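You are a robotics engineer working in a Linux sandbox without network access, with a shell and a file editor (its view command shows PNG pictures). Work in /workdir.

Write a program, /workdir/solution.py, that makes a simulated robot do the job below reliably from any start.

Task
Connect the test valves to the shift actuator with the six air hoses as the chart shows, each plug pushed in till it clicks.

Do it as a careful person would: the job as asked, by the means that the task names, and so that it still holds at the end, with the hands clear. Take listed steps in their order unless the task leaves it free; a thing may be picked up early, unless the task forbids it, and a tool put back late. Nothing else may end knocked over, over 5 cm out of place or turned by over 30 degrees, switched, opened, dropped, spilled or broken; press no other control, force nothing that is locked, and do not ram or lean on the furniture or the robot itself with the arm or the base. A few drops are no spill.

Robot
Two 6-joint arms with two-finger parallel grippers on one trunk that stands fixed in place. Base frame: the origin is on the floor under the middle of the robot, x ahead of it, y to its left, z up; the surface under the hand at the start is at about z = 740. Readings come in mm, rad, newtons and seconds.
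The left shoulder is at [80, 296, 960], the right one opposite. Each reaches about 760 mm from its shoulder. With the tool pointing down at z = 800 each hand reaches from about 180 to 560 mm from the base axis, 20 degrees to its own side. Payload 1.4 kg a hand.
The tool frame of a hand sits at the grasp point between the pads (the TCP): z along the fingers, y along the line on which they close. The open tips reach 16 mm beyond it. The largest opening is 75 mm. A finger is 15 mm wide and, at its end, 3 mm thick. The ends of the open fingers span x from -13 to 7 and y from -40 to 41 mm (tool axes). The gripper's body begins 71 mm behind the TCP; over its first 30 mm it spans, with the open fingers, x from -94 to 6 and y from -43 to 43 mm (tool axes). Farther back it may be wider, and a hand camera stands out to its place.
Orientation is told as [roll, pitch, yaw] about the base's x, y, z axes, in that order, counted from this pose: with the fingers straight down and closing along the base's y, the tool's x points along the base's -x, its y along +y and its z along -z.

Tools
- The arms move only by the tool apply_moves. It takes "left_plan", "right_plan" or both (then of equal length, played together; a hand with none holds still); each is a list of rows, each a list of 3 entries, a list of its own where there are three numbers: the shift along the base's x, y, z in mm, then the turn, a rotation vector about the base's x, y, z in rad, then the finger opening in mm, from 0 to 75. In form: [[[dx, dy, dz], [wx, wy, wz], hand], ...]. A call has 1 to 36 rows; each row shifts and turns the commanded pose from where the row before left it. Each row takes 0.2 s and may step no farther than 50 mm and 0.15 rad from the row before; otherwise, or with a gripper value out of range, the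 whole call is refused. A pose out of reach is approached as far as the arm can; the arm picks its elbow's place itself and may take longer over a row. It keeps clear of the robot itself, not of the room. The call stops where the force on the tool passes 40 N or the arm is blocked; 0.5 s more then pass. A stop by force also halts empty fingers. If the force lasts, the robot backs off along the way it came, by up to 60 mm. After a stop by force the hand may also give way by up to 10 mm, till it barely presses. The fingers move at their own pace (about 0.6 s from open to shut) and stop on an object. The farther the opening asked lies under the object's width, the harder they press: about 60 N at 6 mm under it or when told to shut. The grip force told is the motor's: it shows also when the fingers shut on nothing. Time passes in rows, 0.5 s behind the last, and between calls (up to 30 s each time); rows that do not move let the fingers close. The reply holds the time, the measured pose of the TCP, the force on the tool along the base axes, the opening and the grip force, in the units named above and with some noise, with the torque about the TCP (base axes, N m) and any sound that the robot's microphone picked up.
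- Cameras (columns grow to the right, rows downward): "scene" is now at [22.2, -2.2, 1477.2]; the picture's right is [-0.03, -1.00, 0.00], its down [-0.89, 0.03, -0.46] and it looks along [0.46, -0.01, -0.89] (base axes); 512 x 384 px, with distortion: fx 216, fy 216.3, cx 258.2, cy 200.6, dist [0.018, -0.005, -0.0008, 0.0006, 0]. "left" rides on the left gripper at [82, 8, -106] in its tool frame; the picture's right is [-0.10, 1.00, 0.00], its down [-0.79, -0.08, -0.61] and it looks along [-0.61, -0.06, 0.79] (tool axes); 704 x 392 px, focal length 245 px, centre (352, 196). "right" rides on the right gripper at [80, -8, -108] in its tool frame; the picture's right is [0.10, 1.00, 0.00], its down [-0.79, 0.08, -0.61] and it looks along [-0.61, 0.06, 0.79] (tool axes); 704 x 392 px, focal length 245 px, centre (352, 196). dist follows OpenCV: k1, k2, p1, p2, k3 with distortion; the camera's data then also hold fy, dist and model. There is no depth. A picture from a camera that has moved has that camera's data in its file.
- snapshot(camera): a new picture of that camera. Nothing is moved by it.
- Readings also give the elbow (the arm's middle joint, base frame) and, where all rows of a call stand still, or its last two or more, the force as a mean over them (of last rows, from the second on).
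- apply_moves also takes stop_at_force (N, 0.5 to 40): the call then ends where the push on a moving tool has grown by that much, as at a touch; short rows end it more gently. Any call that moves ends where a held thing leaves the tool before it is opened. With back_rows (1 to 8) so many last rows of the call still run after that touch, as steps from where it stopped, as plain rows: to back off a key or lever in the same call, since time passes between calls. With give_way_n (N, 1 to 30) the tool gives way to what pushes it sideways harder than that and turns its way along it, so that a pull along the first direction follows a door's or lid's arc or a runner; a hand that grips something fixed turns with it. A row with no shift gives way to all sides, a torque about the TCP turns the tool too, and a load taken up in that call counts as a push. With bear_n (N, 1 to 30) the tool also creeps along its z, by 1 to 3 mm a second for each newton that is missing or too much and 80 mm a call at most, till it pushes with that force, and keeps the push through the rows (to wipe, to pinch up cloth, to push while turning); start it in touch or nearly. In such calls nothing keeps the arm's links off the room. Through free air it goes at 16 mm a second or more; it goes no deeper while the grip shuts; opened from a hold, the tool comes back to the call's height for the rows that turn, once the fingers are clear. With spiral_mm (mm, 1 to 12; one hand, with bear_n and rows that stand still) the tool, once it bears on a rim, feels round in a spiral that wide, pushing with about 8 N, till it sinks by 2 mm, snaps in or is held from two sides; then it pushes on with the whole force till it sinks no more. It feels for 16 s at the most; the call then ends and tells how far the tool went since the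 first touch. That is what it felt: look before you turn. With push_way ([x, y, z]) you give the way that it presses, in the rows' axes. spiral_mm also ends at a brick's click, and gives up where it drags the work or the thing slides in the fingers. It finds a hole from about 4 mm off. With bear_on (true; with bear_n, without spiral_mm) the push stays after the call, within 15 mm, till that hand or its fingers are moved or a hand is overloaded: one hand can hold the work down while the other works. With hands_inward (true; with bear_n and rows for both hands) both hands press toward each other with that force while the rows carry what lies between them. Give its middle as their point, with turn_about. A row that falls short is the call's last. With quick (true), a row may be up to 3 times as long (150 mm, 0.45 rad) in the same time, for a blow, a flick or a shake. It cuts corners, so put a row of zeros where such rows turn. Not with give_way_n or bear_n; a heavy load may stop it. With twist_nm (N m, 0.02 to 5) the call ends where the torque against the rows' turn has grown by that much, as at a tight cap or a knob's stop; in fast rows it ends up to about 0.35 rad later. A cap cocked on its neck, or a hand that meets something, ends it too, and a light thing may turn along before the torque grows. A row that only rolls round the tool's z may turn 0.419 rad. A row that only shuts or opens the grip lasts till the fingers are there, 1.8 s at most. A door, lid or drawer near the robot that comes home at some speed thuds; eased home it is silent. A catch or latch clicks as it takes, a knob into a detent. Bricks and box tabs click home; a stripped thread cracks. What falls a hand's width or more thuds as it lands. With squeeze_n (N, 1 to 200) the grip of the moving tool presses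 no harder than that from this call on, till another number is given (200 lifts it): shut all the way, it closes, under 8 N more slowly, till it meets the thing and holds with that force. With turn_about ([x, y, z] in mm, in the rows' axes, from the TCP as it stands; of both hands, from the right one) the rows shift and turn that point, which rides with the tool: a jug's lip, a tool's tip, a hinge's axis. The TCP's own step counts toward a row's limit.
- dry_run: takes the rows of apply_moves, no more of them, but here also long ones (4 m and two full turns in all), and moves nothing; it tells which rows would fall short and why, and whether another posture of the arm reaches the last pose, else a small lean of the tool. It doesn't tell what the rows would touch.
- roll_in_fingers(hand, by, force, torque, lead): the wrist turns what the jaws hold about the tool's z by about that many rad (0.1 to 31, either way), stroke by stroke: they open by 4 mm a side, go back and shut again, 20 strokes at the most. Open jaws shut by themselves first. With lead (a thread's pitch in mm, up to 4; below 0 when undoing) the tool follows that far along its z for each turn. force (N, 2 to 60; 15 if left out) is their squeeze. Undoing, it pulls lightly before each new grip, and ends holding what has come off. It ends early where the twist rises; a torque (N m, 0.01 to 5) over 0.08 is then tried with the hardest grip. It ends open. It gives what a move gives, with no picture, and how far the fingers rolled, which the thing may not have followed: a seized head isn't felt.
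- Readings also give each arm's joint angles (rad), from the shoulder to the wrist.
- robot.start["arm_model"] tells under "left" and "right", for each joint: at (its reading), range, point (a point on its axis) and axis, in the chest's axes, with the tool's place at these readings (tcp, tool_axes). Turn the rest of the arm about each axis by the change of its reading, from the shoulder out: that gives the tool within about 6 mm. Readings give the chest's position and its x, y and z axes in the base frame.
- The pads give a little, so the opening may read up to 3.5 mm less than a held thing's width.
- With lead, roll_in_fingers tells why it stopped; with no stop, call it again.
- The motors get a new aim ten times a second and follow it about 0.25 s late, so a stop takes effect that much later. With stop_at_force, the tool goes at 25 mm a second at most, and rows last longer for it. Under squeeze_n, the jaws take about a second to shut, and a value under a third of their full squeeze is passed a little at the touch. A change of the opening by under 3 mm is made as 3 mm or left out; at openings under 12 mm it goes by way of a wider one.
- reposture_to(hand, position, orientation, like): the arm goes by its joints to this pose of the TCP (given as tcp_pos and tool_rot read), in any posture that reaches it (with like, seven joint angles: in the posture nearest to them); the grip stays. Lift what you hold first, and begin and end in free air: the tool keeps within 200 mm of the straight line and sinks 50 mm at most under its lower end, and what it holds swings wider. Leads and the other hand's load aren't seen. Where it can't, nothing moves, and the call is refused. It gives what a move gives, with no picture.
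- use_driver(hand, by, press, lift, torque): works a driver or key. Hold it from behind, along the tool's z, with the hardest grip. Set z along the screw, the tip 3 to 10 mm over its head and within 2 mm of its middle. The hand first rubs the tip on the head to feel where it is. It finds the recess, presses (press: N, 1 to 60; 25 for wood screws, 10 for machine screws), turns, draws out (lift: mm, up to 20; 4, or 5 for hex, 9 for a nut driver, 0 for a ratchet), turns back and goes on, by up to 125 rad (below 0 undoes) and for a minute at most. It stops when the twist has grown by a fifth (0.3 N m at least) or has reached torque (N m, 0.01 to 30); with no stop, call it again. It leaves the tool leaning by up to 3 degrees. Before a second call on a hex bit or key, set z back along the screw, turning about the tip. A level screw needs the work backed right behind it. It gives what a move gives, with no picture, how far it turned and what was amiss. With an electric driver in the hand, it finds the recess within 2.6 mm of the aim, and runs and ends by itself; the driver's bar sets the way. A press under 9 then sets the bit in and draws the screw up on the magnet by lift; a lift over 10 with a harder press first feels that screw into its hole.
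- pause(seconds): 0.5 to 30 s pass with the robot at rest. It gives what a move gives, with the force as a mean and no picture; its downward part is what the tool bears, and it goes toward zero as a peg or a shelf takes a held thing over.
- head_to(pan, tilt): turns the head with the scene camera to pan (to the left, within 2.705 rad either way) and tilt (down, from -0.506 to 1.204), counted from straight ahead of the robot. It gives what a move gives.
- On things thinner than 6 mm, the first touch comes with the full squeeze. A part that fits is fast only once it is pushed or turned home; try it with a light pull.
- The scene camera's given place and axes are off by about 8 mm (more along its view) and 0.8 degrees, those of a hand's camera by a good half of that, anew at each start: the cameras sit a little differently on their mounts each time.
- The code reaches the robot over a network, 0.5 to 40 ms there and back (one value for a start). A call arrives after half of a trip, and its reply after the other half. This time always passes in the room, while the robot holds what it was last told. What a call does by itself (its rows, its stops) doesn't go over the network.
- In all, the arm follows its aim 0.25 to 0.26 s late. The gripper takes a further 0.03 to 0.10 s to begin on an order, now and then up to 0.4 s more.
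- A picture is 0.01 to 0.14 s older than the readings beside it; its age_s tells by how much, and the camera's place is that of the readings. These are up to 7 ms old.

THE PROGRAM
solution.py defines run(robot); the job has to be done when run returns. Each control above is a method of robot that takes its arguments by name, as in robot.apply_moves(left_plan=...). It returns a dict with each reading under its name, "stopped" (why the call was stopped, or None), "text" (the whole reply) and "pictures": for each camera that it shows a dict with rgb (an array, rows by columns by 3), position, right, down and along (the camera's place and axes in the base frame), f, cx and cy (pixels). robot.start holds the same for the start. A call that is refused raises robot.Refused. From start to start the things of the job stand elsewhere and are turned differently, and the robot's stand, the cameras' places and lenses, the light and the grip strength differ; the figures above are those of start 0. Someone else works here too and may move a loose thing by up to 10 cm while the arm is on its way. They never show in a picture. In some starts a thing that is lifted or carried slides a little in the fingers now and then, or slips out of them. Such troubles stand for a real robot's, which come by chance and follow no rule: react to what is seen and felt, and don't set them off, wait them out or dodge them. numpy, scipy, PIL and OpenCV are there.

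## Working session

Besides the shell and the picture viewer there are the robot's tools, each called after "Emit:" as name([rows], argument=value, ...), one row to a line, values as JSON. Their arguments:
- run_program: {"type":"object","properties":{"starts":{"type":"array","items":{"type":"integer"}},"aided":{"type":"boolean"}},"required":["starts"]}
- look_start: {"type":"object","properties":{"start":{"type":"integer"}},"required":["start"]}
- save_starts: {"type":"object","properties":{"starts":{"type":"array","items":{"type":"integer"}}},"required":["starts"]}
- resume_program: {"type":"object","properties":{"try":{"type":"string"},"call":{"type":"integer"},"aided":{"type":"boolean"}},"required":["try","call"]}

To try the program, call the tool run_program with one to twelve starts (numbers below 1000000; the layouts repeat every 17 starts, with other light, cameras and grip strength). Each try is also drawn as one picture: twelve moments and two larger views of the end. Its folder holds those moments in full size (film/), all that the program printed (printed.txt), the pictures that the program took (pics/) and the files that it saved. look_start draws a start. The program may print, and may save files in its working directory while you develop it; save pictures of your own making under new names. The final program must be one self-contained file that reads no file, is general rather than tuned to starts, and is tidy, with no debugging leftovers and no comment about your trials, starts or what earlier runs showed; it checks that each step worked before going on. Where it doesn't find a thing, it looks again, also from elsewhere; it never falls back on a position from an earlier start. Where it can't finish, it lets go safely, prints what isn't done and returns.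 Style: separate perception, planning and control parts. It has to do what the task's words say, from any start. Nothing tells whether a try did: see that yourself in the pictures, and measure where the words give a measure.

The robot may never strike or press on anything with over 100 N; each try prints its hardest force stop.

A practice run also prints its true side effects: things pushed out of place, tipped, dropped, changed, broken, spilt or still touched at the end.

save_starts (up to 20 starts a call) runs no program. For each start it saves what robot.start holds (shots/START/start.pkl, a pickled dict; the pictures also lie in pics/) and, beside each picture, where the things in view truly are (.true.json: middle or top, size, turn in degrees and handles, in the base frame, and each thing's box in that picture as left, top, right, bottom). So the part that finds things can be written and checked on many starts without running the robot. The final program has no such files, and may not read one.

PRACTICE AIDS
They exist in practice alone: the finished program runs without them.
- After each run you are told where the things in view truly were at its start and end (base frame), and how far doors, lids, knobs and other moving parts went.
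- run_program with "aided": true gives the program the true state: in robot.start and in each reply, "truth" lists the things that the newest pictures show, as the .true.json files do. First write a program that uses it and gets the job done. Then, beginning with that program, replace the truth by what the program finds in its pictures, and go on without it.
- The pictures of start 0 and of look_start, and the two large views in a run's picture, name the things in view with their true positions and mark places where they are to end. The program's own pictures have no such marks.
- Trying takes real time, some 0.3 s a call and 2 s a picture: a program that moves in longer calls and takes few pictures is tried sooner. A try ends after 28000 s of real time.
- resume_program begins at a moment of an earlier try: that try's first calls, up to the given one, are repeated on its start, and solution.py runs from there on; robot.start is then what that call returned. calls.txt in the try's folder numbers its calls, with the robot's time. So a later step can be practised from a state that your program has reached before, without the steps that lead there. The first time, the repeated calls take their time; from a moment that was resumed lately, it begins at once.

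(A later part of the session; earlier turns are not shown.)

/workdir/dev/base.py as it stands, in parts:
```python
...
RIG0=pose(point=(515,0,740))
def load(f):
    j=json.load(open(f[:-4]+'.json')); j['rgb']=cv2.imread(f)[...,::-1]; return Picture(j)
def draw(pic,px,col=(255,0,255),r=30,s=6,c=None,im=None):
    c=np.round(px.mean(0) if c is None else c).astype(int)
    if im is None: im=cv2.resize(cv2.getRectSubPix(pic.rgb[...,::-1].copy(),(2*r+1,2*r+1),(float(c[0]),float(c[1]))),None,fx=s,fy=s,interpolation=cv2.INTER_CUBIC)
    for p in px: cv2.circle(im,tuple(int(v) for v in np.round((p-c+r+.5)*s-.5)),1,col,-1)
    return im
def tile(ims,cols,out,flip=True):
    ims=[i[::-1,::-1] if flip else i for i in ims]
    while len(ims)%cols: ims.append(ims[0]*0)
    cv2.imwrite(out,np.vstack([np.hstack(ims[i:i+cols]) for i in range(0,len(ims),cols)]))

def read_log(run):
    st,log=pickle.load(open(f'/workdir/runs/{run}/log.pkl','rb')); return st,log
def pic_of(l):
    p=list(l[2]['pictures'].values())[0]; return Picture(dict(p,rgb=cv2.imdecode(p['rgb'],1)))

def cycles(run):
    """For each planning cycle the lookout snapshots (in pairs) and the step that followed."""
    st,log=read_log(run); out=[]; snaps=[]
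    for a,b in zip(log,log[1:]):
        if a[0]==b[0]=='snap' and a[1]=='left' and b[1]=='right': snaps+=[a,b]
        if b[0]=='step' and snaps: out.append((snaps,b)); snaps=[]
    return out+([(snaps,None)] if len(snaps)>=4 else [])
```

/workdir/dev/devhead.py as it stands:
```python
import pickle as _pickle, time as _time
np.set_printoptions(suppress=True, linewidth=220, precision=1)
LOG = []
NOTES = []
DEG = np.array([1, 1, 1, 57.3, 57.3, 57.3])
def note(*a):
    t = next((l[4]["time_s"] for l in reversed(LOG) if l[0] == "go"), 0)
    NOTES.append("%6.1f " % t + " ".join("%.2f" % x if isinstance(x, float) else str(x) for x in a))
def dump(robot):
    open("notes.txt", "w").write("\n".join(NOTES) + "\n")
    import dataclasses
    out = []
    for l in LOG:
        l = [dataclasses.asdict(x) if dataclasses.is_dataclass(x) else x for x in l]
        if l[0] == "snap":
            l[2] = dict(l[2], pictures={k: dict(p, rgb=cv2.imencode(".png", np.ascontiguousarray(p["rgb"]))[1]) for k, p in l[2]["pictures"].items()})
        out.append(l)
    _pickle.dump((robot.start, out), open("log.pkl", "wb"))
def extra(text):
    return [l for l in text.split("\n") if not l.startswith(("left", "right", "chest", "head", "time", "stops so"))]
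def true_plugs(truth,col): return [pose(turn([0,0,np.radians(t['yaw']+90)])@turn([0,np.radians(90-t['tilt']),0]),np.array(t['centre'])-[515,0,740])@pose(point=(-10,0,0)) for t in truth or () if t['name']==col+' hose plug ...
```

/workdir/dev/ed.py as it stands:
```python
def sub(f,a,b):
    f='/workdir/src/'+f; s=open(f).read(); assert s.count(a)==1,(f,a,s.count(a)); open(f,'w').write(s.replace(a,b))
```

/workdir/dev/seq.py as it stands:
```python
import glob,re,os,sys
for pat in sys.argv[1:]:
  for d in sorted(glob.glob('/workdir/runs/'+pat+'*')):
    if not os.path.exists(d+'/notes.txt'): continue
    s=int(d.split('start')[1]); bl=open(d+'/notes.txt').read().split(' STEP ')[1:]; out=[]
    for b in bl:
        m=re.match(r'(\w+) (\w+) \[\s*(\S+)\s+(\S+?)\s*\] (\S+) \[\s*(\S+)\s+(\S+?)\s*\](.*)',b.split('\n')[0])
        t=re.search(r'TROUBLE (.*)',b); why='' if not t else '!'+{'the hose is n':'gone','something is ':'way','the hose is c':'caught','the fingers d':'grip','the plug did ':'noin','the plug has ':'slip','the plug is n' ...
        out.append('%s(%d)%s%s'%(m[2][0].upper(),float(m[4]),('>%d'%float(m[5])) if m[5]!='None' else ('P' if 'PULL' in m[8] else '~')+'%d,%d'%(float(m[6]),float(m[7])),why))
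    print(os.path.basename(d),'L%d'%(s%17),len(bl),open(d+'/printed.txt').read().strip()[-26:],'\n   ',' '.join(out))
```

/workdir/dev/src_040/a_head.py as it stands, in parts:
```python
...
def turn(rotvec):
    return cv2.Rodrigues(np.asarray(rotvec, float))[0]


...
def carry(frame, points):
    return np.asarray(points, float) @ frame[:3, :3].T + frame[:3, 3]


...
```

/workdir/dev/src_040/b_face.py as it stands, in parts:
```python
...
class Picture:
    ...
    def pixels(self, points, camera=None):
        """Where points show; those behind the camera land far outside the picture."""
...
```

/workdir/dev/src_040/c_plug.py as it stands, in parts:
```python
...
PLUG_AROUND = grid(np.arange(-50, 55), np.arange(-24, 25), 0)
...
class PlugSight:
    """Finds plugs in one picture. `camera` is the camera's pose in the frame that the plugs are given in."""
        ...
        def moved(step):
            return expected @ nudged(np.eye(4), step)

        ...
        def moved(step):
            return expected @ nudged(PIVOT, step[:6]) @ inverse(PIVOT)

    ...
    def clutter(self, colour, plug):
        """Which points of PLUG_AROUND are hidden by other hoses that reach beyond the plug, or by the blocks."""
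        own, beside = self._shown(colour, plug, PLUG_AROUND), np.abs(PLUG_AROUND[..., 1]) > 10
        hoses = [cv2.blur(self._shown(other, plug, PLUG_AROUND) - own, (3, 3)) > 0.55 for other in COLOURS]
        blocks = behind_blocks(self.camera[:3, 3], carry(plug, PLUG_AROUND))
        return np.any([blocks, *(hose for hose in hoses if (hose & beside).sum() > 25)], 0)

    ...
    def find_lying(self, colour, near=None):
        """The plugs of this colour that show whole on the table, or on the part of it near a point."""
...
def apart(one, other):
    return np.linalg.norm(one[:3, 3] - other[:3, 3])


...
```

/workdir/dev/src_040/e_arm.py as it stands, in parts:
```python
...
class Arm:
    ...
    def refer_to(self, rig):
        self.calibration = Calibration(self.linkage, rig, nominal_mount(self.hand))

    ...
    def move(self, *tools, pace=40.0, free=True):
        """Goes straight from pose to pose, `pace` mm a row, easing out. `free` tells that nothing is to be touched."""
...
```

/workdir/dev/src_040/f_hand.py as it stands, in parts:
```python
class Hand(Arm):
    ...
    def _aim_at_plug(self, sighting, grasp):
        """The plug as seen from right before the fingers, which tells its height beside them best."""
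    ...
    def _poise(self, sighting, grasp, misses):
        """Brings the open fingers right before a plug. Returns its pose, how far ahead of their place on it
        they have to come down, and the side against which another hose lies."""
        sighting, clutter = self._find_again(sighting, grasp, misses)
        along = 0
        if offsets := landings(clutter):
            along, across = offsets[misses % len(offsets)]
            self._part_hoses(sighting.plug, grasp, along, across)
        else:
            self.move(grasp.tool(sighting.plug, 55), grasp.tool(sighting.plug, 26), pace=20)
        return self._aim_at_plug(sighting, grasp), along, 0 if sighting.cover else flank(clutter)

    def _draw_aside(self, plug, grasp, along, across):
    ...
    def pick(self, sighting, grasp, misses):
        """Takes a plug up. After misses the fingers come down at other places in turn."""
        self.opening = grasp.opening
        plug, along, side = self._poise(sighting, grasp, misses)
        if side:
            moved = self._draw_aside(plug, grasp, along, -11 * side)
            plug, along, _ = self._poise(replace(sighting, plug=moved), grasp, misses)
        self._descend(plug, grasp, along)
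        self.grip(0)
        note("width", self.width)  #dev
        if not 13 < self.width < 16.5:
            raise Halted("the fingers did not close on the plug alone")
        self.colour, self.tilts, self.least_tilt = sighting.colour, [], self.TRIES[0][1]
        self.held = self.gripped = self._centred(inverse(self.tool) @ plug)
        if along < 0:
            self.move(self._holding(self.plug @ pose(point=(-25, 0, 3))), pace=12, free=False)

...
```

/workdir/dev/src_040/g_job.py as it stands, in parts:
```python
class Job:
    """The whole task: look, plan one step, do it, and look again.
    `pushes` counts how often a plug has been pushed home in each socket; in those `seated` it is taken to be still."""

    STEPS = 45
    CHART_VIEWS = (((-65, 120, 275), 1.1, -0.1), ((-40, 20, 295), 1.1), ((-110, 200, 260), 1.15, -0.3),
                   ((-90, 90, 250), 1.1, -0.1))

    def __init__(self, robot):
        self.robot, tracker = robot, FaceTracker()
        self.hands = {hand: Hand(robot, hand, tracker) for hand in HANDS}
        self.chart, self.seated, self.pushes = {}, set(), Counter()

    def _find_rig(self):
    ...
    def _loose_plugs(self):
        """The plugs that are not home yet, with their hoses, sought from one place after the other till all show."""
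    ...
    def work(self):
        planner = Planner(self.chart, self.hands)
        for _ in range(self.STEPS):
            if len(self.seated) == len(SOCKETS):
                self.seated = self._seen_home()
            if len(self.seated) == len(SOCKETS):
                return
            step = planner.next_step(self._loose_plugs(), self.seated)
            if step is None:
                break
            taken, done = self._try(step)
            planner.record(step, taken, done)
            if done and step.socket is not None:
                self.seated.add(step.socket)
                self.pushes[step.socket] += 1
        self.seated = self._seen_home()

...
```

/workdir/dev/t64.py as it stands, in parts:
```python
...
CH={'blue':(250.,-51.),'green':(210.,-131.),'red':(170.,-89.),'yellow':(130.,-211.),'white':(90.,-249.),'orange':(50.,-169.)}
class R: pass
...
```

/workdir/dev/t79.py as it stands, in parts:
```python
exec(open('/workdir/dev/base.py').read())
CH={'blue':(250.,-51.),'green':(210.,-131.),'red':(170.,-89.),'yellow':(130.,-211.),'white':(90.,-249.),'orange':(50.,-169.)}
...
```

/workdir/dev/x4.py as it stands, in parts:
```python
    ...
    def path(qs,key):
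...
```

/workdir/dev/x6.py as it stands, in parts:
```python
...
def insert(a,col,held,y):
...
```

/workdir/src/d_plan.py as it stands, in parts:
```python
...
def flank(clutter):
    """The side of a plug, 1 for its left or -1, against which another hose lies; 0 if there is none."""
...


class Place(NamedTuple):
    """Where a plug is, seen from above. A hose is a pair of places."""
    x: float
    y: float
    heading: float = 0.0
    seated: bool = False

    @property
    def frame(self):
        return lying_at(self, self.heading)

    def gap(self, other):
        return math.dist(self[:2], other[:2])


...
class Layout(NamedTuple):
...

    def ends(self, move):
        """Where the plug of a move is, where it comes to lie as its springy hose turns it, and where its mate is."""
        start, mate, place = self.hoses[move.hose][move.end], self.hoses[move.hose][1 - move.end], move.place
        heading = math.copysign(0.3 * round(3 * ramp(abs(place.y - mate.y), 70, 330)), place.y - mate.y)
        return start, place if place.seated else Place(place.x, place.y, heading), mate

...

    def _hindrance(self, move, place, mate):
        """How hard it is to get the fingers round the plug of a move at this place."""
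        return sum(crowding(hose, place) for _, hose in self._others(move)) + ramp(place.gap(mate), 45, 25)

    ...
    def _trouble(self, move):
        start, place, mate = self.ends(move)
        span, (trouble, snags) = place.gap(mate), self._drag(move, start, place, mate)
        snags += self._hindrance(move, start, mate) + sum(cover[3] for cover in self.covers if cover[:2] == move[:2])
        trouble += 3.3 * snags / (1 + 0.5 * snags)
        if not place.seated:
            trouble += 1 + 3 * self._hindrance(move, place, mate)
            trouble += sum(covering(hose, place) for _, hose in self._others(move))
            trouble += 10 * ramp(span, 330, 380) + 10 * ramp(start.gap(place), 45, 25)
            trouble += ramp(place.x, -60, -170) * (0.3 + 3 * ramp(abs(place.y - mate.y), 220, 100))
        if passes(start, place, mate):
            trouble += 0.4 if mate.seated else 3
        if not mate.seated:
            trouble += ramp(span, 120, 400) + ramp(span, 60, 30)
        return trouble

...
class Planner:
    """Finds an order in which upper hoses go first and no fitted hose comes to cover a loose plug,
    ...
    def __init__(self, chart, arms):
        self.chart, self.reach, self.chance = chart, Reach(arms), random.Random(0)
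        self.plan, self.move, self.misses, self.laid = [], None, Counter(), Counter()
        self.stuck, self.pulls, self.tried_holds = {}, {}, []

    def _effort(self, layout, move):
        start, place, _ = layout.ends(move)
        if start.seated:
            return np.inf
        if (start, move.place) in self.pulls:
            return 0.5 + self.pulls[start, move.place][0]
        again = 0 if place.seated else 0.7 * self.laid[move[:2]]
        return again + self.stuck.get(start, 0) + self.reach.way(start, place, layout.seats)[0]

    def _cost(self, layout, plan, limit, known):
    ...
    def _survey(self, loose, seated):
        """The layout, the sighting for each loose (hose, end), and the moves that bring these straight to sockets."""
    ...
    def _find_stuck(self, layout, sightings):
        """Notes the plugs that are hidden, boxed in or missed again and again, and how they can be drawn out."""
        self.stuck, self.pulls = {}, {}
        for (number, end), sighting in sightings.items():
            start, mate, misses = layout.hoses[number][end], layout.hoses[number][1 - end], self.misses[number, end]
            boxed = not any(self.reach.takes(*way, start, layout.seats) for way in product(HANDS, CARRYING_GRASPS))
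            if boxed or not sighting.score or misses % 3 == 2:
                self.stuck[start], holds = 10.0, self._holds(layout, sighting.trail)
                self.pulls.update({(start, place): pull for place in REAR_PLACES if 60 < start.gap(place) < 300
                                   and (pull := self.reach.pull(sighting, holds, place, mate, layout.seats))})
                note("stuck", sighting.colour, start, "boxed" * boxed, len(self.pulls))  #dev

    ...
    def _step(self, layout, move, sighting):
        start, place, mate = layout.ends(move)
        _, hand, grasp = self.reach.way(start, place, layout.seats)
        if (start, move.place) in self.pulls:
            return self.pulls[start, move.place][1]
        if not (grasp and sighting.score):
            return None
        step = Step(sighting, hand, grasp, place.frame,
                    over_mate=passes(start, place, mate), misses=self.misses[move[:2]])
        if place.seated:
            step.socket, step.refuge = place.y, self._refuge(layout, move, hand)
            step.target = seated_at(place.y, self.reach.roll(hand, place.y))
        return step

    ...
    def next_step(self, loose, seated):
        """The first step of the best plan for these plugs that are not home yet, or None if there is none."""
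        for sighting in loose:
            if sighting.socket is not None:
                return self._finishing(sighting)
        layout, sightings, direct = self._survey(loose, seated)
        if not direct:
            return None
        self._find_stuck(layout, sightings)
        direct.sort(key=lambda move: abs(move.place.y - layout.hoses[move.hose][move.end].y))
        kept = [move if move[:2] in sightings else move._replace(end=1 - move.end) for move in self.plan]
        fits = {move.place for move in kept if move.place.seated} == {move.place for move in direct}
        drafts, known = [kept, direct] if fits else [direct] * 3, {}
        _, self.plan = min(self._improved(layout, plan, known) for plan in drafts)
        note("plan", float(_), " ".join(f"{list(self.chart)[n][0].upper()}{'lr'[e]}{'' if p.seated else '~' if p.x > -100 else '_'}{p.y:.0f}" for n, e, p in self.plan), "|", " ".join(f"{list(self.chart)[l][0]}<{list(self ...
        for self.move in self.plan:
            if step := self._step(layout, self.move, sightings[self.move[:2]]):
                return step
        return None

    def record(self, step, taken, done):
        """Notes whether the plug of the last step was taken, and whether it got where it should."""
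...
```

View /workdir/v/m.png

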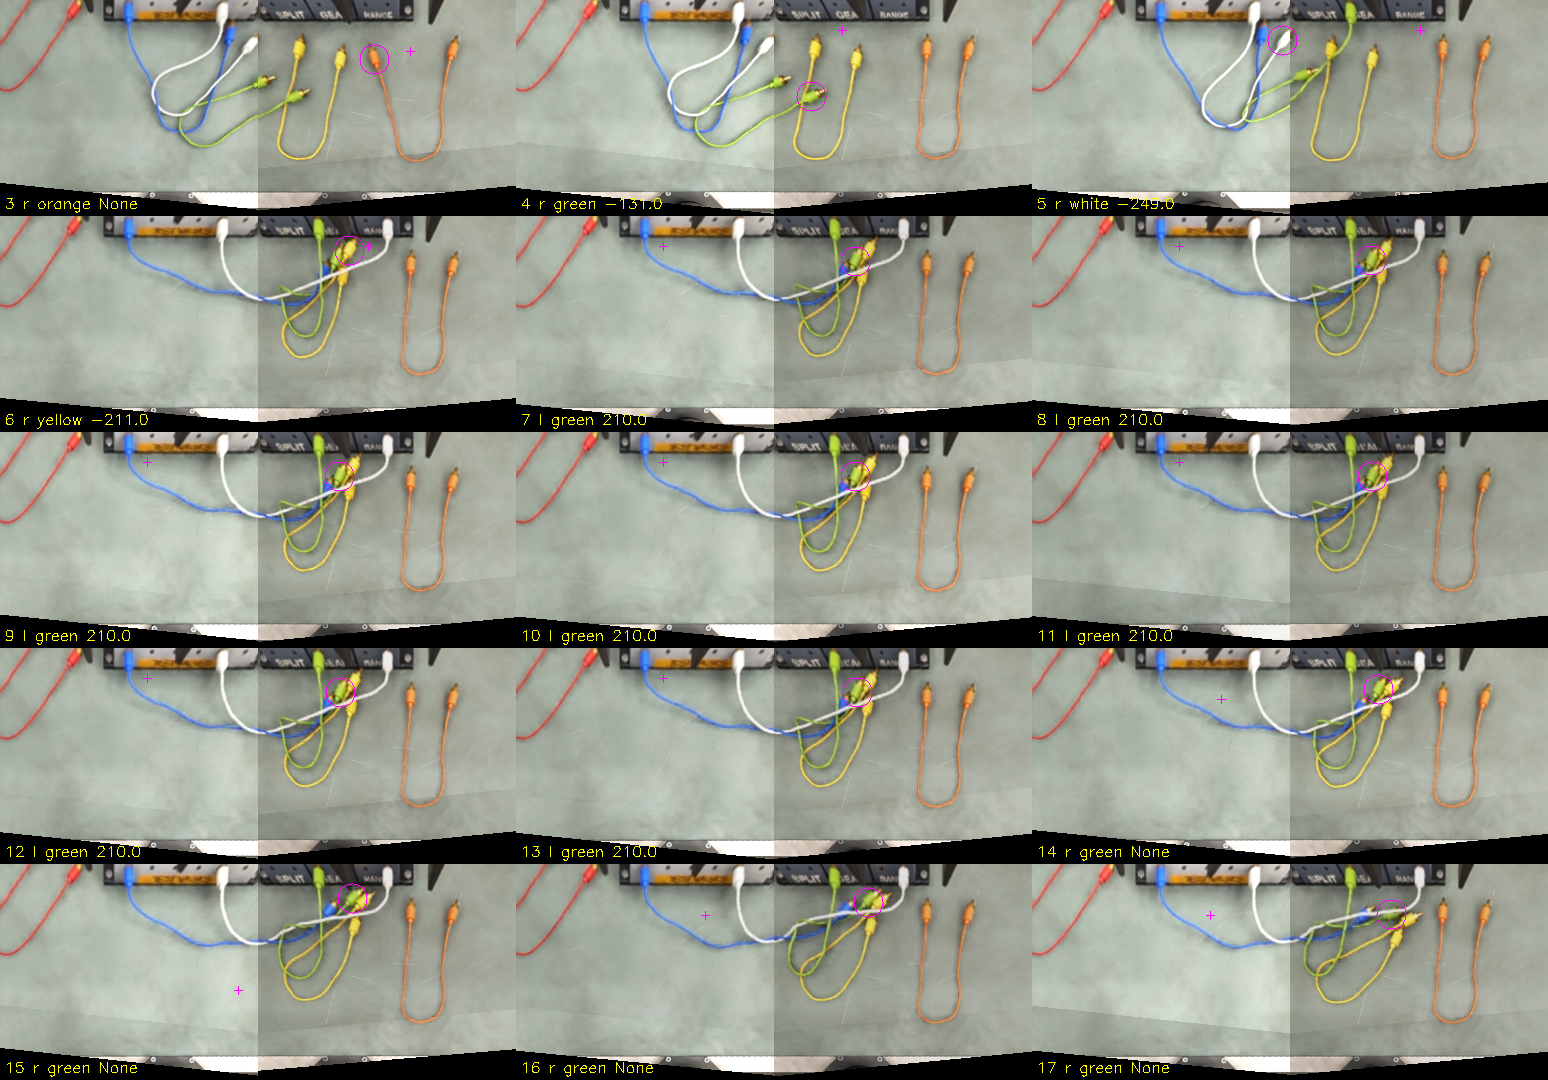

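```bash
cd /workdir && python dev/seq.py 03 | grep -A1 " L15 " | grep -v "^--" | cut -c1-330; python - <<'E'
import cv2,glob
f=sorted(glob.glob('runs/045_start712/pics/*left.png'))
import json
for x in f:
    p=json.load(open(x[:-4]+'.json'))['position']
    if p[2]>1060 and p[0]<260 and int(x.split('/')[-1][:3])>35: print(x,p); break
im=cv2.imread(x)[::-1,::-1][130:392,330:704]
cv2.imwrite('v/m.png',cv2.resize(im,None,fx=3.5,fy=3.5,interpolation=cv2.INTER_CUBIC))
E
```

```text
030_start15 L15 22 , SPLIT B, GEAR B, RANGE B 
    Y(-156)>-211 G(-20)~-58,-30 B(141)>250 G(-12)~-58,-30 G(-94)>-131 W(108)>90!way W(110)>90!way B(56)~-58,270 Y(-79)~-58,-30 G(118)~-58,-70 B(186)~-58,290 G(45)>210 W(148)~-58,10!grip W(133)~-58,-10!stopped in row 2 (le W(130)~-58,-10 Y(71)~-58,-170 W(-46)~-58,10 W(119)>90!slip R(350)>170!noin W(118)>90 Y(-158)>130!slip Y(-147
032_start32 L15 28 , SPLIT B, GEAR B, RANGE B 
    W(102)>90 B(142)>250 Y(-155)>-211 G(-67)>-131 B(56)~-58,130 Y(-81)~-58,-170 B(124)~-58,170 G(60)~-58,130 G(124)~-58,30 W(73)P-159,-71!grip B(109)~-58,170 B(154)>-51 G(-71)P-244,-79 R(351)>170 W(-15)~-58,30 W(31)~-175,-120 G(-37)~-58,-90!moved G(-51)~-58,-110!grip G(-57)P-257,-116 W(-94)~-175,-180 W(-158)~-58,290 G(90)~-58,50
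034_start100 L15 18 l six hoses are connected. 
    W(102)>90 B(140)>250 Y(-155)>-211 G(-72)>-131 W(7)>-249 B(-149)>-51!stopped in row 5 (ri B(-157)>-51 R(351)>170 Y(-162)P-223,50!grip G(-166)>210!way G(-160)>210!stopped in row 7 (le G(-160)>210 Y(-191)P-208,42!stopped in row 16 (r Y(-198)P-212,59 Y(-3)>130 R(405)>-89 O(-239)>-169 O(-294)>50
034_start49 L15 14 l six hoses are connected. 
    W(102)>90 B(142)>250 Y(-156)>-211 W(17)>-249 B(-79)>-51 G(-156)>-131 G(-127)>210 R(352)>170 Y(-111)P-217,33!stopped in row 20 (r Y(-115)P-209,5 Y(-38)>130 R(404)>-89 O(-220)>-169 O(-293)>50
034_start66 L15 16 onnected: SPLIT A, RANGE B 
    G(-96)>-131 W(100)>90 B(136)>250 Y(-156)>-211 G(-21)>210 W(93)~-58,290!way Y(-79)>130 O(-221)>-169 O(-295)>50 W(93)~-175,-120!way W(93)~-175,-120!way W(93)~-58,-30!way W(93)~-175,-120!way R(352)>170 R(406)>-89 W(92)~-175,-120!way
034_start83 L15 20  valve 3, valve 6, SPLIT B 
    Y(-156)>-211 G(-97)>-131 W(25)>-249 B(-39)>-51 W(72)>90 B(76)~-58,250 B(243)>250 Y(-97)~-58,-410 Y(-395)~-175,0 Y(3)>130 G(-37)~-58,170 G(140)~-58,190!grip O(-221)>-169 G(130)~-58,190 G(136)>210!way G(133)~-58,190!grip G(135)P-209,-150 G(100)>210!way G(100)~-58,170!way G(98)P-217,-88
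035_start117 L15 22 onnected: SPLIT B, RANGE B 
    W(103)~-58,190 B(143)>250 W(185)>90 W(22)~-58,150 B(45)>-51 G(-23)>210 G(-88)>-131 Y(-156)>-211 Y(-79)>130 W(165)P-216,-27 W(107)>-249!moved W(107)>-249!moved R(351)>170 O(-221)>-169 W(107)P-222,-77 W(115)>-249!moved W(115)>-249!moved W(115)P-135,-51!gone O(-295)>50 W(115)>-249!grip W(124)P-175,-68 W(118)P-181,-94
035_start134 L15 22  valve 5, SPLIT B, RANGE B 
    W(102)>90 B(142)>250 W(17)~-58,150 B(54)>-51 G(-42)>210 G(-73)>-131 Y(-156)>-211 W(175)P-187,183!grip Y(-80)>130 O(-221)>-169 O(-294)>50 W(188)P-226,257!stopped in row 17 (l W(192)P-242,251 R(352)>170 W(188)P-189,356!grip W(189)P-196,186!grip W(191)P-224,228 W(164)P-229,216 W(147)P-230,254!grip W(166)P-238,254 W(160)~-175,-1
035_start151 L15 17 l six hoses are connected. 
    W(102)~-58,190 B(146)>250 W(24)~-58,110 B(46)>-51 G(-14)>210 G(-84)>-131 Y(-156)>-211 Y(-79)>130 W(166)~-58,50 W(42)>-249 W(192)>90!stopped in row 19 (l W(116)>90!way W(113)>90 R(355)>170 R(410)>-89 O(-221)>-169 O(-294)>50
035_start168 L15 15 l six hoses are connected. 
    W(102)>90 B(141)>250 O(-221)>-169 W(17)>-249 B(-131)>-51 G(-132)>-131 G(-140)>210 R(352)>170 O(-294)>50 R(406)>-89 Y(-178)~-58,-290 Y(-128)>-211!noin Y(-211)>-211!noin Y(-213)>-211 Y(-283)>130
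036_start355 L15 32 n to be connected: valve 1 
    G(-95)>-131 W(24)>-249 W(74)>90 B(66)~-58,130 B(123)>250 G(-41)>210 B(74)~-58,-10!moved Y(-157)>-211 B(71)~-58,-10!moved B(71)P-212,-27 Y(-73)>130!way R(353)>170 Y(-75)>130 R(408)>-89 B(100)>-51!moved O(-221)>-169 B(96)P-223,-39!gone O(-294)>50 B(96)>-51!grip B(108)P-168,-4!stopped in row 9 (le B(100)P-171,-8 B(99)>-51!way B
037_start389 L15 32 connected: valve 2, GEAR A 
    W(102)>90 B(142)>250 G(-70)>-131 W(13)>-249 G(-145)P-184,52 B(-110)~-58,10 B(7)>-51 Y(-175)>-211 G(-143)>210!way G(-145)>210!way G(-146)P-157,88!stopped in row 18 (r O(-221)>-169 G(-138)P-119,-247 O(-297)>50 G(-198)~-58,130!grip R(351)>170 R(408)>-89 Y(-219)~-58,-410!moved Y(-164)~-58,-290!moved G(-195)>210!moved Y(-220)P-18
037_start406 L15 32 en to be connected: GEAR A 
    W(102)>90 B(142)>250 G(-66)>-131 W(10)>-249 G(-152)P-215,91 B(-118)~-58,10 B(7)>-51 Y(-184)>-211!grip Y(-188)>-211!grip G(-156)>210!way G(-158)>210!way G(-156)>210!way G(-157)>210!stopped in row 23 (l G(15)>210!grip G(7)>210!caught G(120)>210!caught G(122)>210!caught G(127)~-58,190 G(140)>210!caught G(140)>210!caught G(140)>
038_start423 L15 18 l six hoses are connected. 
    W(102)>90 B(141)>250 W(17)>-249 G(-129)>210 Y(-162)>-211 Y(-161)>130!stopped in row 4 (ri G(-19)>-131 B(9)P-241,81!gone B(9)P-257,85!grip B(-29)P-198,78!gone Y(-31)P-209,58 B(-5)~-58,-50 R(353)>170 Y(14)>130 O(-221)>-169 O(-294)>50 B(-47)>-51 R(407)>-89
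038_start440 L15 16 l six hoses are connected. 
    W(102)>90 B(142)>250 W(16)>-249 B(-127)>-51 G(-145)>210!way G(-149)>210 G(-145)>-131!noin G(-131)>-131 R(353)>170 Y(-169)>130!caught Y(-177)>-211 Y(-43)P-218,-10 Y(-40)>130 O(-222)>-169 O(-294)>50 R(407)>-89
038_start457 L15 13 l six hoses are connected. 
    W(102)>90 B(142)>250 W(17)>-249 G(-134)>210 Y(-166)>-211 B(-134)>-51 Y(-167)>130 R(350)>170 O(-221)>-169 O(-295)>50 R(404)>-89 G(-133)>-131!noin G(-112)>-131
038_start474 L15 35 l six hoses are connected. 
    W(103)>90 W(20)>-249 B(84)~-58,210 B(193)>250 G(-143)>-131 B(-54)>-51!way G(-66)P-177,65 Y(-172)>-211 G(-78)>210!way G(-78)>210!way Y(-98)>130 O(-221)>-169 O(-295)>50 G(-80)P-206,163!stopped in row 19 (r B(-101)>-51 R(352)>170 R(406)>-89 G(-110)P-171,100 G(-100)P-176,114!stopped in row 18 (r G(-100)P-181,120!stopped in row 1
039_start491 L15 21 l six hoses are connected. 
    W(102)>90 B(142)>250 W(18)>-249 G(-131)>210 Y(-164)>-211 B(-137)>-51!grip R(351)>170 R(406)>-89 O(-297)~-175,-360 O(-221)~-58,-350 B(-145)>-51 O(-359)~-58,-410 Y(-203)P-201,17 O(-346)>-169 O(-403)>50 G(-111)~-58,-130 Y(-78)>130!grip Y(-75)>130 G(-141)>-131!noin G(-135)>-131 Y(-211)>-211
039_start508 L15 13 l six hoses are connected. 
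    W(102)>90 B(142)>250 W(19)>-249 G(-137)>210 B(-87)>-51 Y(-165)>-211 R(350)>170 Y(-159)>130 R(405)>-89 O(-221)>-169 O(-294)>50 G(-64)>-131!grip G(-68)>-131
039_start525 L15 21 l six hoses are connected. 
    W(102)>90 B(142)>250 W(18)>-249!way W(22)>-249 B(-126)>-51 G(-142)>210!way R(352)>170 R(408)>-89 O(-221)~-58,-370 O(-297)~-175,-180 O(-187)~-58,-290 Y(-170)>-211!noin G(-144)>210!way G(-169)>210 G(-151)>-131!noin Y(-176)~-58,-130 Y(-206)>-211 Y(-130)>130 G(-73)>-131 O(-286)>-169 O(-325)>50
runs/045_start712/pics/046_left.png [181.0, 237.1, 1118.8]
```

View /workdir/v/m.png

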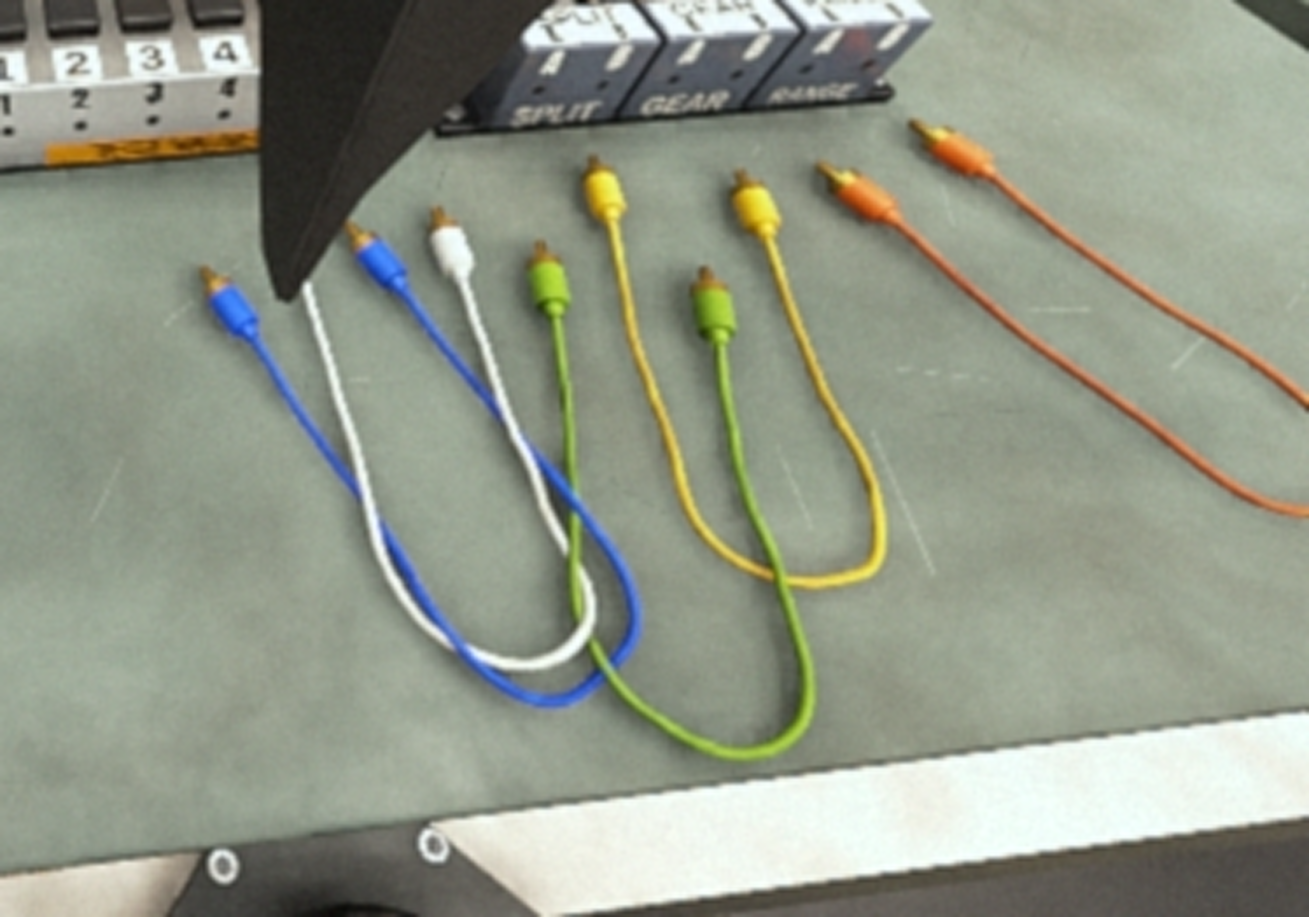

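```bash
cd /workdir && grep " plan " runs/045_start695/notes.txt | head -9 | cut -c1-210; echo; for r in 045_start712 039_start508 039_start491 039_start525; do grep " plan " runs/$r/notes.txt | sed -n 3p | cut -c1-210; done; cat > dev/t82.py <<'E'
exec(open('/workdir/dev/base.py').read())
# hover pictures of all picks: how much foreign hose lies ahead of the fingers
ims=[]; tot=0
for run in sys.argv[1:]:
    run=os.path.basename(run); st,log=read_log(run); n=-1
    for i,l in enumerate(log):
        if l[0]!='step': continue
        n+=1
        if l[3][2,3]>20: continue
        h=next((x for x in log[i:] if x[0]=='snap'),None)
        if h is None or h[1]!=l[1] or h[6][2,3]>230: continue
        S=PlugSight(pic_of(h),h[6]); seen=S.find_lying(l[2],l[3][:3,3])
        if not seen: continue
        p=min(seen,key=lambda s:apart(s.plug,l[3])).plug
        if apart(p,l[3])>25: continue
        c=S.clutter(l[2],p); x,y=PLUG_AROUND[...,0],PLUG_AROUND[...,1]; tot+=1
        a=c[(x>12)&(x<46)&(np.abs(y)<6)].mean()
        if a>0.03:
            px=S.picture.pixels(carry(p,[[12,0,0],[31,0,0],[46,0,0]]),S.camera)
            im=draw(S.picture,px,r=50,s=2)[::-1,::-1].copy(); cv2.putText(im,'%s:%d %.2f'%(run[-3:],n,a),(2,14),0,0.5,(0,255,255),1); ims.append(im)
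print(tot,len(ims)); tile(ims[:35],7,'v/m.png',flip=False)
E
python dev/t82.py runs/045_start712 runs/045_start702 runs/045_start691 runs/045_start693 runs/045_start733 runs/045_start699 runs/044_start690 runs/045_start716
```

```text
  78.4 plan 35.62 Wl90 Bl250 Wr-249 Br-51 Gr-131 Gl210 Rr170 Yl130 Yr-211 Ol-169 Rl-89 Or50 | b<w0.2/0.3 b<w0.8/0.8 g<b0.2/0.7 g<w0.4/0.6 w<b0.5/0.4 w<g0.7/0.3
 129.0 plan 32.52 Bl250 Wr-249 Br-51 Gr-131 Gl210 Rr170 Yl130 Yr-211 Rl-89 Ol-169 Or50 | b<w0.2/0.4 b<w0.8/0.8 g<b0.2/0.7 g<w0.4/0.6 w<b0.4/0.3 w<g0.7/0.3
 175.9 plan 25.08 Or~-370 Ol~-310 Wr-249 Br-51 Gr-131 Gl210 Rr170 Yl130 Yr-211 Ol-169 Or50 Rl-89 | b<w0.2/0.4 b<w0.8/0.8 g<b0.2/0.7 g<w0.3/0.6 y<g0.2/1.0 w<g0.7/0.3
 215.4 plan 24.21 Ol~-290 Wr-249 Br-51 Gr-131 Gl210 Rr170 Yl130 Yr-211 Ol-169 Rl-89 Or50 | b<w0.2/0.4 b<w0.8/0.8 g<b0.2/0.7 g<w0.3/0.6 y<g0.2/1.0 w<g0.7/0.3
 253.7 plan 15.82 Gr-131 Wr-249 Br-51 Gl210 Rr170 Yl130 Yr-211 Rl-89 Ol-169 Or50 | b<w0.2/0.4 b<w0.8/0.8 g<b0.2/0.7 g<w0.3/0.6 y<g0.2/1.0
 312.4 plan 22.32 Wr-249 Yl130 Yr-211 Br-51 Gl210 Rr170 Rl-89 Ol-169 Or50 | b<w0.4/0.4 b<w0.8/0.8 g<b0.2/0.8 g<y0.8/0.0 g<w0.3/0.6 w<g0.7/0.2
 364.7 plan 45.04 Yr-211 Yl_0 Br-51 Gl_60 Gl~150 Gl210 Yl130 Ol-169 Rr170 Rl-89 Or50 | b<g1.0/0.1 b<w0.6/0.5 b<w0.8/0.5 g<b0.8/1.0 g<y0.1/0.9 g<w0.0/0.5 g<w0.6/0.5 g<w0.9/0.5 y<w0.9/0.5
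 404.3 plan 29.74 Gl210 Br-51 Rr170 Rl-89 Yr-211 Yl130 Ol-169 Or50 | b<g1.0/0.1 b<w0.6/0.5 g<w0.0/0.5 g<w0.6/0.5 g<w0.8/0.5 y<g0.8/0.1 y<w0.9/0.5
 447.7 plan 41.16 Gl210 Br-51 Rr170 Rl-89 Yr-211 Yl130 Ol-169 Or50 | b<g1.0/0.1 b<w0.6/0.5 g<w0.0/0.5 g<w0.6/0.5 g<w0.8/0.5 y<g0.6/0.5 y<g0.8/0.1 y<w0.9/0.5

 200.3 plan 28.41 Wr-249 Br-51 Gr-131 Gl210 Rr170 Yl130 Yr-211 Rl-89 Ol-169 Or50 | b<w0.2/0.4 b<w0.8/0.8 g<b0.2/0.7 g<w0.3/0.6 y<g0.2/1.0 w<b0.5/0.3 w<g0.7/0.3
 203.8 plan 28.25 Wr-249 Br-51 Gr-131 Gl210 Rr170 Yl130 Yr-211 Rl-89 Ol-169 Or50 | b<w0.2/0.4 b<w0.8/0.8 g<b0.2/0.7 g<w0.3/0.6 y<g0.2/1.0 w<b0.5/0.3 w<g0.7/0.3
 207.2 plan 28.79 Wr-249 Gr-131 Br-51 Gl210 Rr170 Yl130 Yr-211 Rl-89 Ol-169 Or50 | b<g0.5/0.4 b<w0.2/0.4 b<w0.8/0.8 g<b0.2/0.7 g<w0.4/0.6 y<g0.2/1.0 w<b0.5/0.3 w<g0.7/0.3
 210.7 plan 28.79 Wr-249 Br-51 Gr-131 Gl210 Rr170 Yl130 Yr-211 Rl-89 Ol-169 Or50 | b<w0.2/0.4 b<w0.8/0.8 g<b0.2/0.7 g<w0.3/0.6 y<g0.2/1.0 w<b0.5/0.3 w<g0.7/0.3
118 20
```

View /workdir/v/m.png

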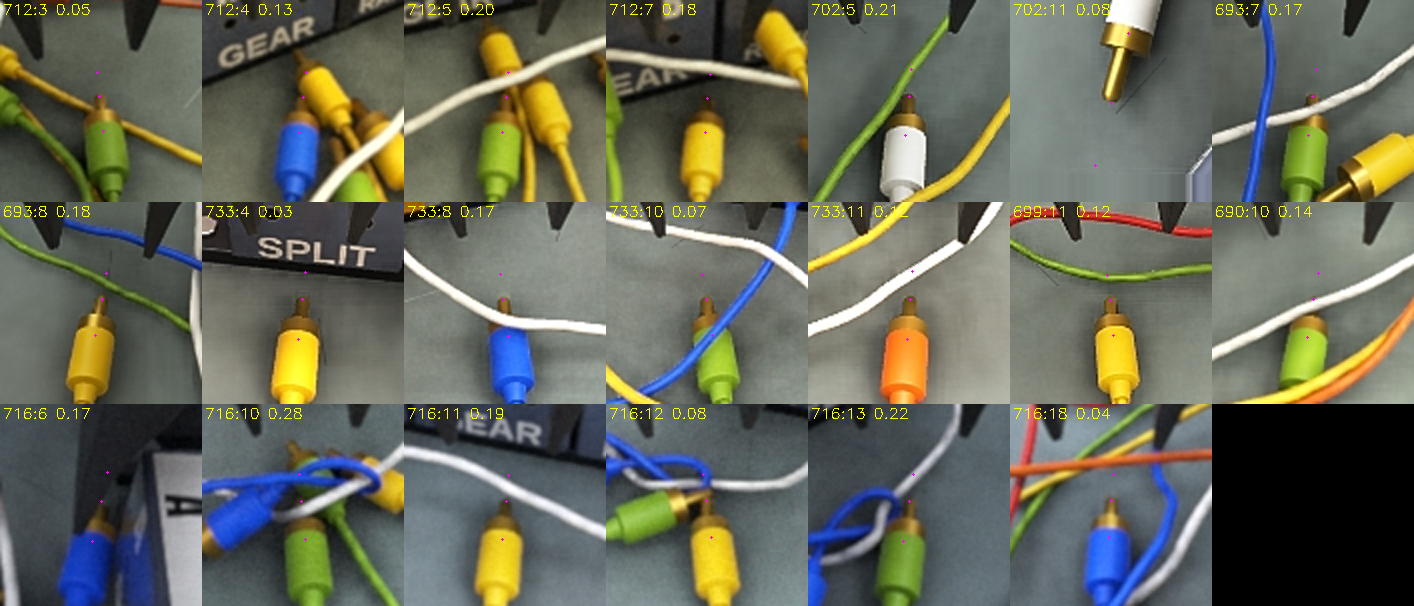

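```bash
cd /workdir && cp -r src dev/src_045 && python - <<'E'
import sys; sys.path.insert(0,'dev')
from ed import sub
f='d_plan.py'
sub(f,'''class Place(NamedTuple):''','''def overhung(clutter):
    """Whether another hose lies over a plug's stem, so that lifting the plug would scoop it up."""
    x, y = PLUG_AROUND[..., 0], PLUG_AROUND[..., 1]
    return clutter[(np.abs(x - 29) < 17) & (np.abs(y) < 6)].mean() > 0.06


class Place(NamedTuple):''')
sub(f,'''    def _hindrance(self, move, place, mate):''','''    def hindrance(self, move, place, mate):''')
sub(f,'''snags += self._hindrance(move, start, mate)''','''snags += self.hindrance(move, start, mate)''')
sub(f,'''3 * self._hindrance(move, place, mate)''','''3 * self.hindrance(move, place, mate)''')
sub(f,'''    def ends(self, move):''','''    def recalling(self, earlier):
        """This layout with the loads of an earlier one that don't show now, though their hoses have not moved."""
        still = {number for number, (now, then) in enumerate(zip(self.hoses, earlier.hoses))
                 if max(map(Place.gap, now, then)) < 6}
        shown = {load[:2] for load in self.loads}
        missing = {load for load in earlier.loads if still.issuperset(load[:2]) and load[:2] not in shown}
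        return self._replace(loads=self.loads | missing)

    def ends(self, move):''')
sub(f,'''        self.stuck, self.pulls, self.tried_holds = {}, {}, []
''','''        self.layout, self.stuck, self.pulls, self.tried_holds = None, {}, {}, []
''')
sub(f,'''        start, place, _ = layout.ends(move)
        if start.seated:''','''        start, place, mate = layout.ends(move)
        if start.seated:''')
sub(f,'''        again = 0 if place.seated else 0.7 * self.laid[move[:2]]
''','''        again = 0 if place.seated else 0.7 * self.laid[move[:2]]
        again += self.misses[move[:2]] * min(layout.hindrance(move, start, mate), 2)
''')
sub(f,'''self.stuck[start], holds = 10.0, self._holds''','''self.stuck[start], holds = 10 + 4 * misses, self._holds''')
sub(f,'''        self._find_stuck(layout, sightings)
''','''        self.layout = layout = layout.recalling(self.layout or layout)
        self._find_stuck(layout, sightings)
''')
f='f_hand.py'
sub(f,'''        they have to come down, and the side against which another hose lies."""''','''        they have to come down, the side against which another hose lies, and whether one lies over its front."""''')
sub(f,'''        return self._aim_at_plug(sighting, grasp), along, 0 if sighting.cover else flank(clutter)
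''','''        side = 0 if sighting.cover else flank(clutter)
        return self._aim_at_plug(sighting, grasp), along, side, along < 0 or overhung(clutter)
''')
sub(f,'''        """Takes a plug up. After misses the fingers come down at other places in turn."""''','''        """Takes a plug, and slides it out from under a hose that lies over its front.
        After misses the fingers come down at other places in turn."""''')
sub(f,'''        plug, along, side = self._poise(sighting, grasp, misses)''','''        plug, along, side, under = self._poise(sighting, grasp, misses)''')
sub(f,'''            plug, along, _ = self._poise(''','''            plug, along, _, under = self._poise(''')
sub(f,'''        if along < 0:
''','''        if under:
            note("slide out")  #dev
''')
f='g_job.py'
sub(f,'''    STEPS = 45
''','''    STEPS, PUSHES = 60, 5
''')
sub(f,'''            step = planner.next_step(self._loose_plugs(), self.seated)
''','''            loose = [sighting for sighting in self._loose_plugs() if self.pushes[sighting.socket] < self.PUSHES]
            step = planner.next_step(loose, self.seated)
''')
E
cat > dev/t83.py <<'E'
# replay the planner over a logged run, with the logged outcomes
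exec(open('/workdir/dev/t64.py').read().split("if __name__")[0])
run,first,last=sys.argv[1],int(sys.argv[2]),int(sys.argv[3])
st,log=read_log(run); C=cycles(run); del log
blocks=open(f'runs/{run}/notes.txt').read().split(' STEP ')[1:]
r=R(); r.start=st; j=Job(r); j.chart=CH
for h in j.hands.values(): h.refer_to(RIG0)
P=Planner(CH,j.hands)
for n,((snaps,l),b) in enumerate(zip(C[:last],blocks)):
    done='TROUBLE' not in b
    if n>=first:
        pairs=iter([[PlugSight(pic_of(x),x[6]) for x in snaps[i:i+2]] for i in range(0,len(snaps),2)]+[[]]*5)
        j._sights=lambda lookout: next(pairs)
        L=j._loose_plugs(); NOTES.clear(); s=P.next_step(L,j.seated)
        print(n,'was',l[2],l[3][:2,3].round(),l[4],'ok' if done else 'X','| now','PULL' if s.hold is not None else '',NOTES[-1][12:130])
        _,sg,d=P._survey(L,j.seated); key=min((k for k in sg if sg[k].colour==l[2]),key=lambda k:apart(sg[k].plug,l[3]))
        P.move=next(m for m in P.plan if m[:2]==key); s.socket=l[4]; s.hold=None
        P.record(s,done or ' held ' in b,done)
    if l[4] is not None and done: j.seated.add(l[4])
E
python dev/t83.py 045_start695 1 14
```

```text
1 was blue [-89. 142.] 250.0 ok | now  32.52 Bl250 Wr-249 Br-51 Gr-131 Gl210 Rr170 Yl130 Yr-211 Rl-89 Ol-169 Or50 | b<w0.2/0.4 b<w0.8/0.8 g<b0.2/0.7 g<w0.4/0
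2 was orange [ -47. -297.] None ok | now  26.57 Wr-249 Br-51 Gr-131 Gl210 Rr170 Yl130 Yr-211 Rl-89 Ol-169 Or50 | b<w0.2/0.4 b<w0.8/0.8 g<b0.2/0.7 g<w0.3/0.6 y<g
3 was orange [ -73. -222.] None ok | now  24.21 Ol~-290 Wr-249 Br-51 Gr-131 Gl210 Rr170 Yl130 Yr-211 Rl-89 Ol-169 Or50 | b<w0.2/0.4 b<w0.8/0.8 g<b0.2/0.7 g<w0.3
4 was green [-143.  -72.] -131.0 ok | now  22.97 Wr-249 Br-51 Gr-131 Gl210 Rr170 Yl130 Yr-211 Rl-89 Ol-169 Or50 | b<w0.2/0.4 b<w0.8/0.8 g<b0.2/0.7 g<w0.3/0.6 y<g
5 was white [-37.  13.] -249.0 ok | now  21.52 Yr-211 Yl_0 Wr-249 Br-51 Yl130 Gl210 Rr170 Ol-169 Rl-89 Or50 | b<w0.4/0.4 b<w0.8/0.8 g<b0.2/0.8 g<y0.8/0.0 g<w0.
6 was yellow [ -25. -173.] -211.0 X | now  62.29 Yr-211 Yl_0 Br-51 Gl210 Rr170 Yl130 Rl-89 Ol-169 Or50 | b<g1.0/0.1 b<w0.6/0.5 b<w0.8/0.5 g<b0.8/1.0 g<y0.1/0.9 g
7 was green [ -46. -156.] 210.0 X | now  38.78 Gl210 Br-51 Rr170 Yr-211 Yl130 Rl-89 Ol-169 Or50 | b<g1.0/0.1 b<w0.6/0.5 g<b0.8/1.0 g<w0.0/0.5 g<w0.6/0.5 g<w0.8
8 was green [ -45. -156.] 210.0 X | now  54.78 Gl210 Br-51 Rr170 Rl-89 Yr-211 Yl130 Ol-169 Or50 | b<g1.0/0.1 b<w0.6/0.5 g<b0.8/1.0 g<w0.0/0.5 g<w0.6/0.5 g<w0.8
9 was green [ -45. -156.] 210.0 X | now  61.41 Gl210 Br-51 Rr170 Rl-89 Yl130 Ol50 Yr-211 Or-169 | b<g1.0/0.1 b<w0.6/0.5 g<b0.8/1.0 g<w0.0/0.5 g<w0.6/0.5 g<w0.8
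10 was green [ -45. -156.] 210.0 X | now PULL 44.39 Gl_60 Gl~150 Gl210 Br-51 Rr170 Yr-211 Rl-89 Yl130 Ol-169 Or50 | b<g1.0/0.1 b<w0.6/0.5 b<w0.8/0.5 g<b0.8/1.0 g<w0
11 was green [ -45. -157.] 210.0 X | now  43.29 Gl210 Br-51 Rr170 Rl-89 Yr-211 Yl130 Ol-169 Or50 | b<g1.0/0.1 b<w0.6/0.5 g<b0.8/1.0 g<w0.0/0.5 g<w0.6/0.5 g<w0.8
12 was green [ -45. -157.] 210.0 X | now PULL 48.55 Gl_60 Gl~150 Gl210 Br-51 Rr170 Rl-89 Yr-211 Yl130 Ol-169 Or50 | b<g1.0/0.1 b<w0.6/0.5 g<b0.8/1.0 g<w0.0/0.5 g<w0
13 was green [ -44. -158.] 210.0 X | now  41.93 Gl210 Br-51 Rr170 Rl-89 Yr-211 Yl130 Ol-169 Or50 | b<g1.0/0.8 b<w0.6/0.5 g<b0.8/1.0 g<w0.0/0.5 g<w0.6/0.5 g<w0.8
```

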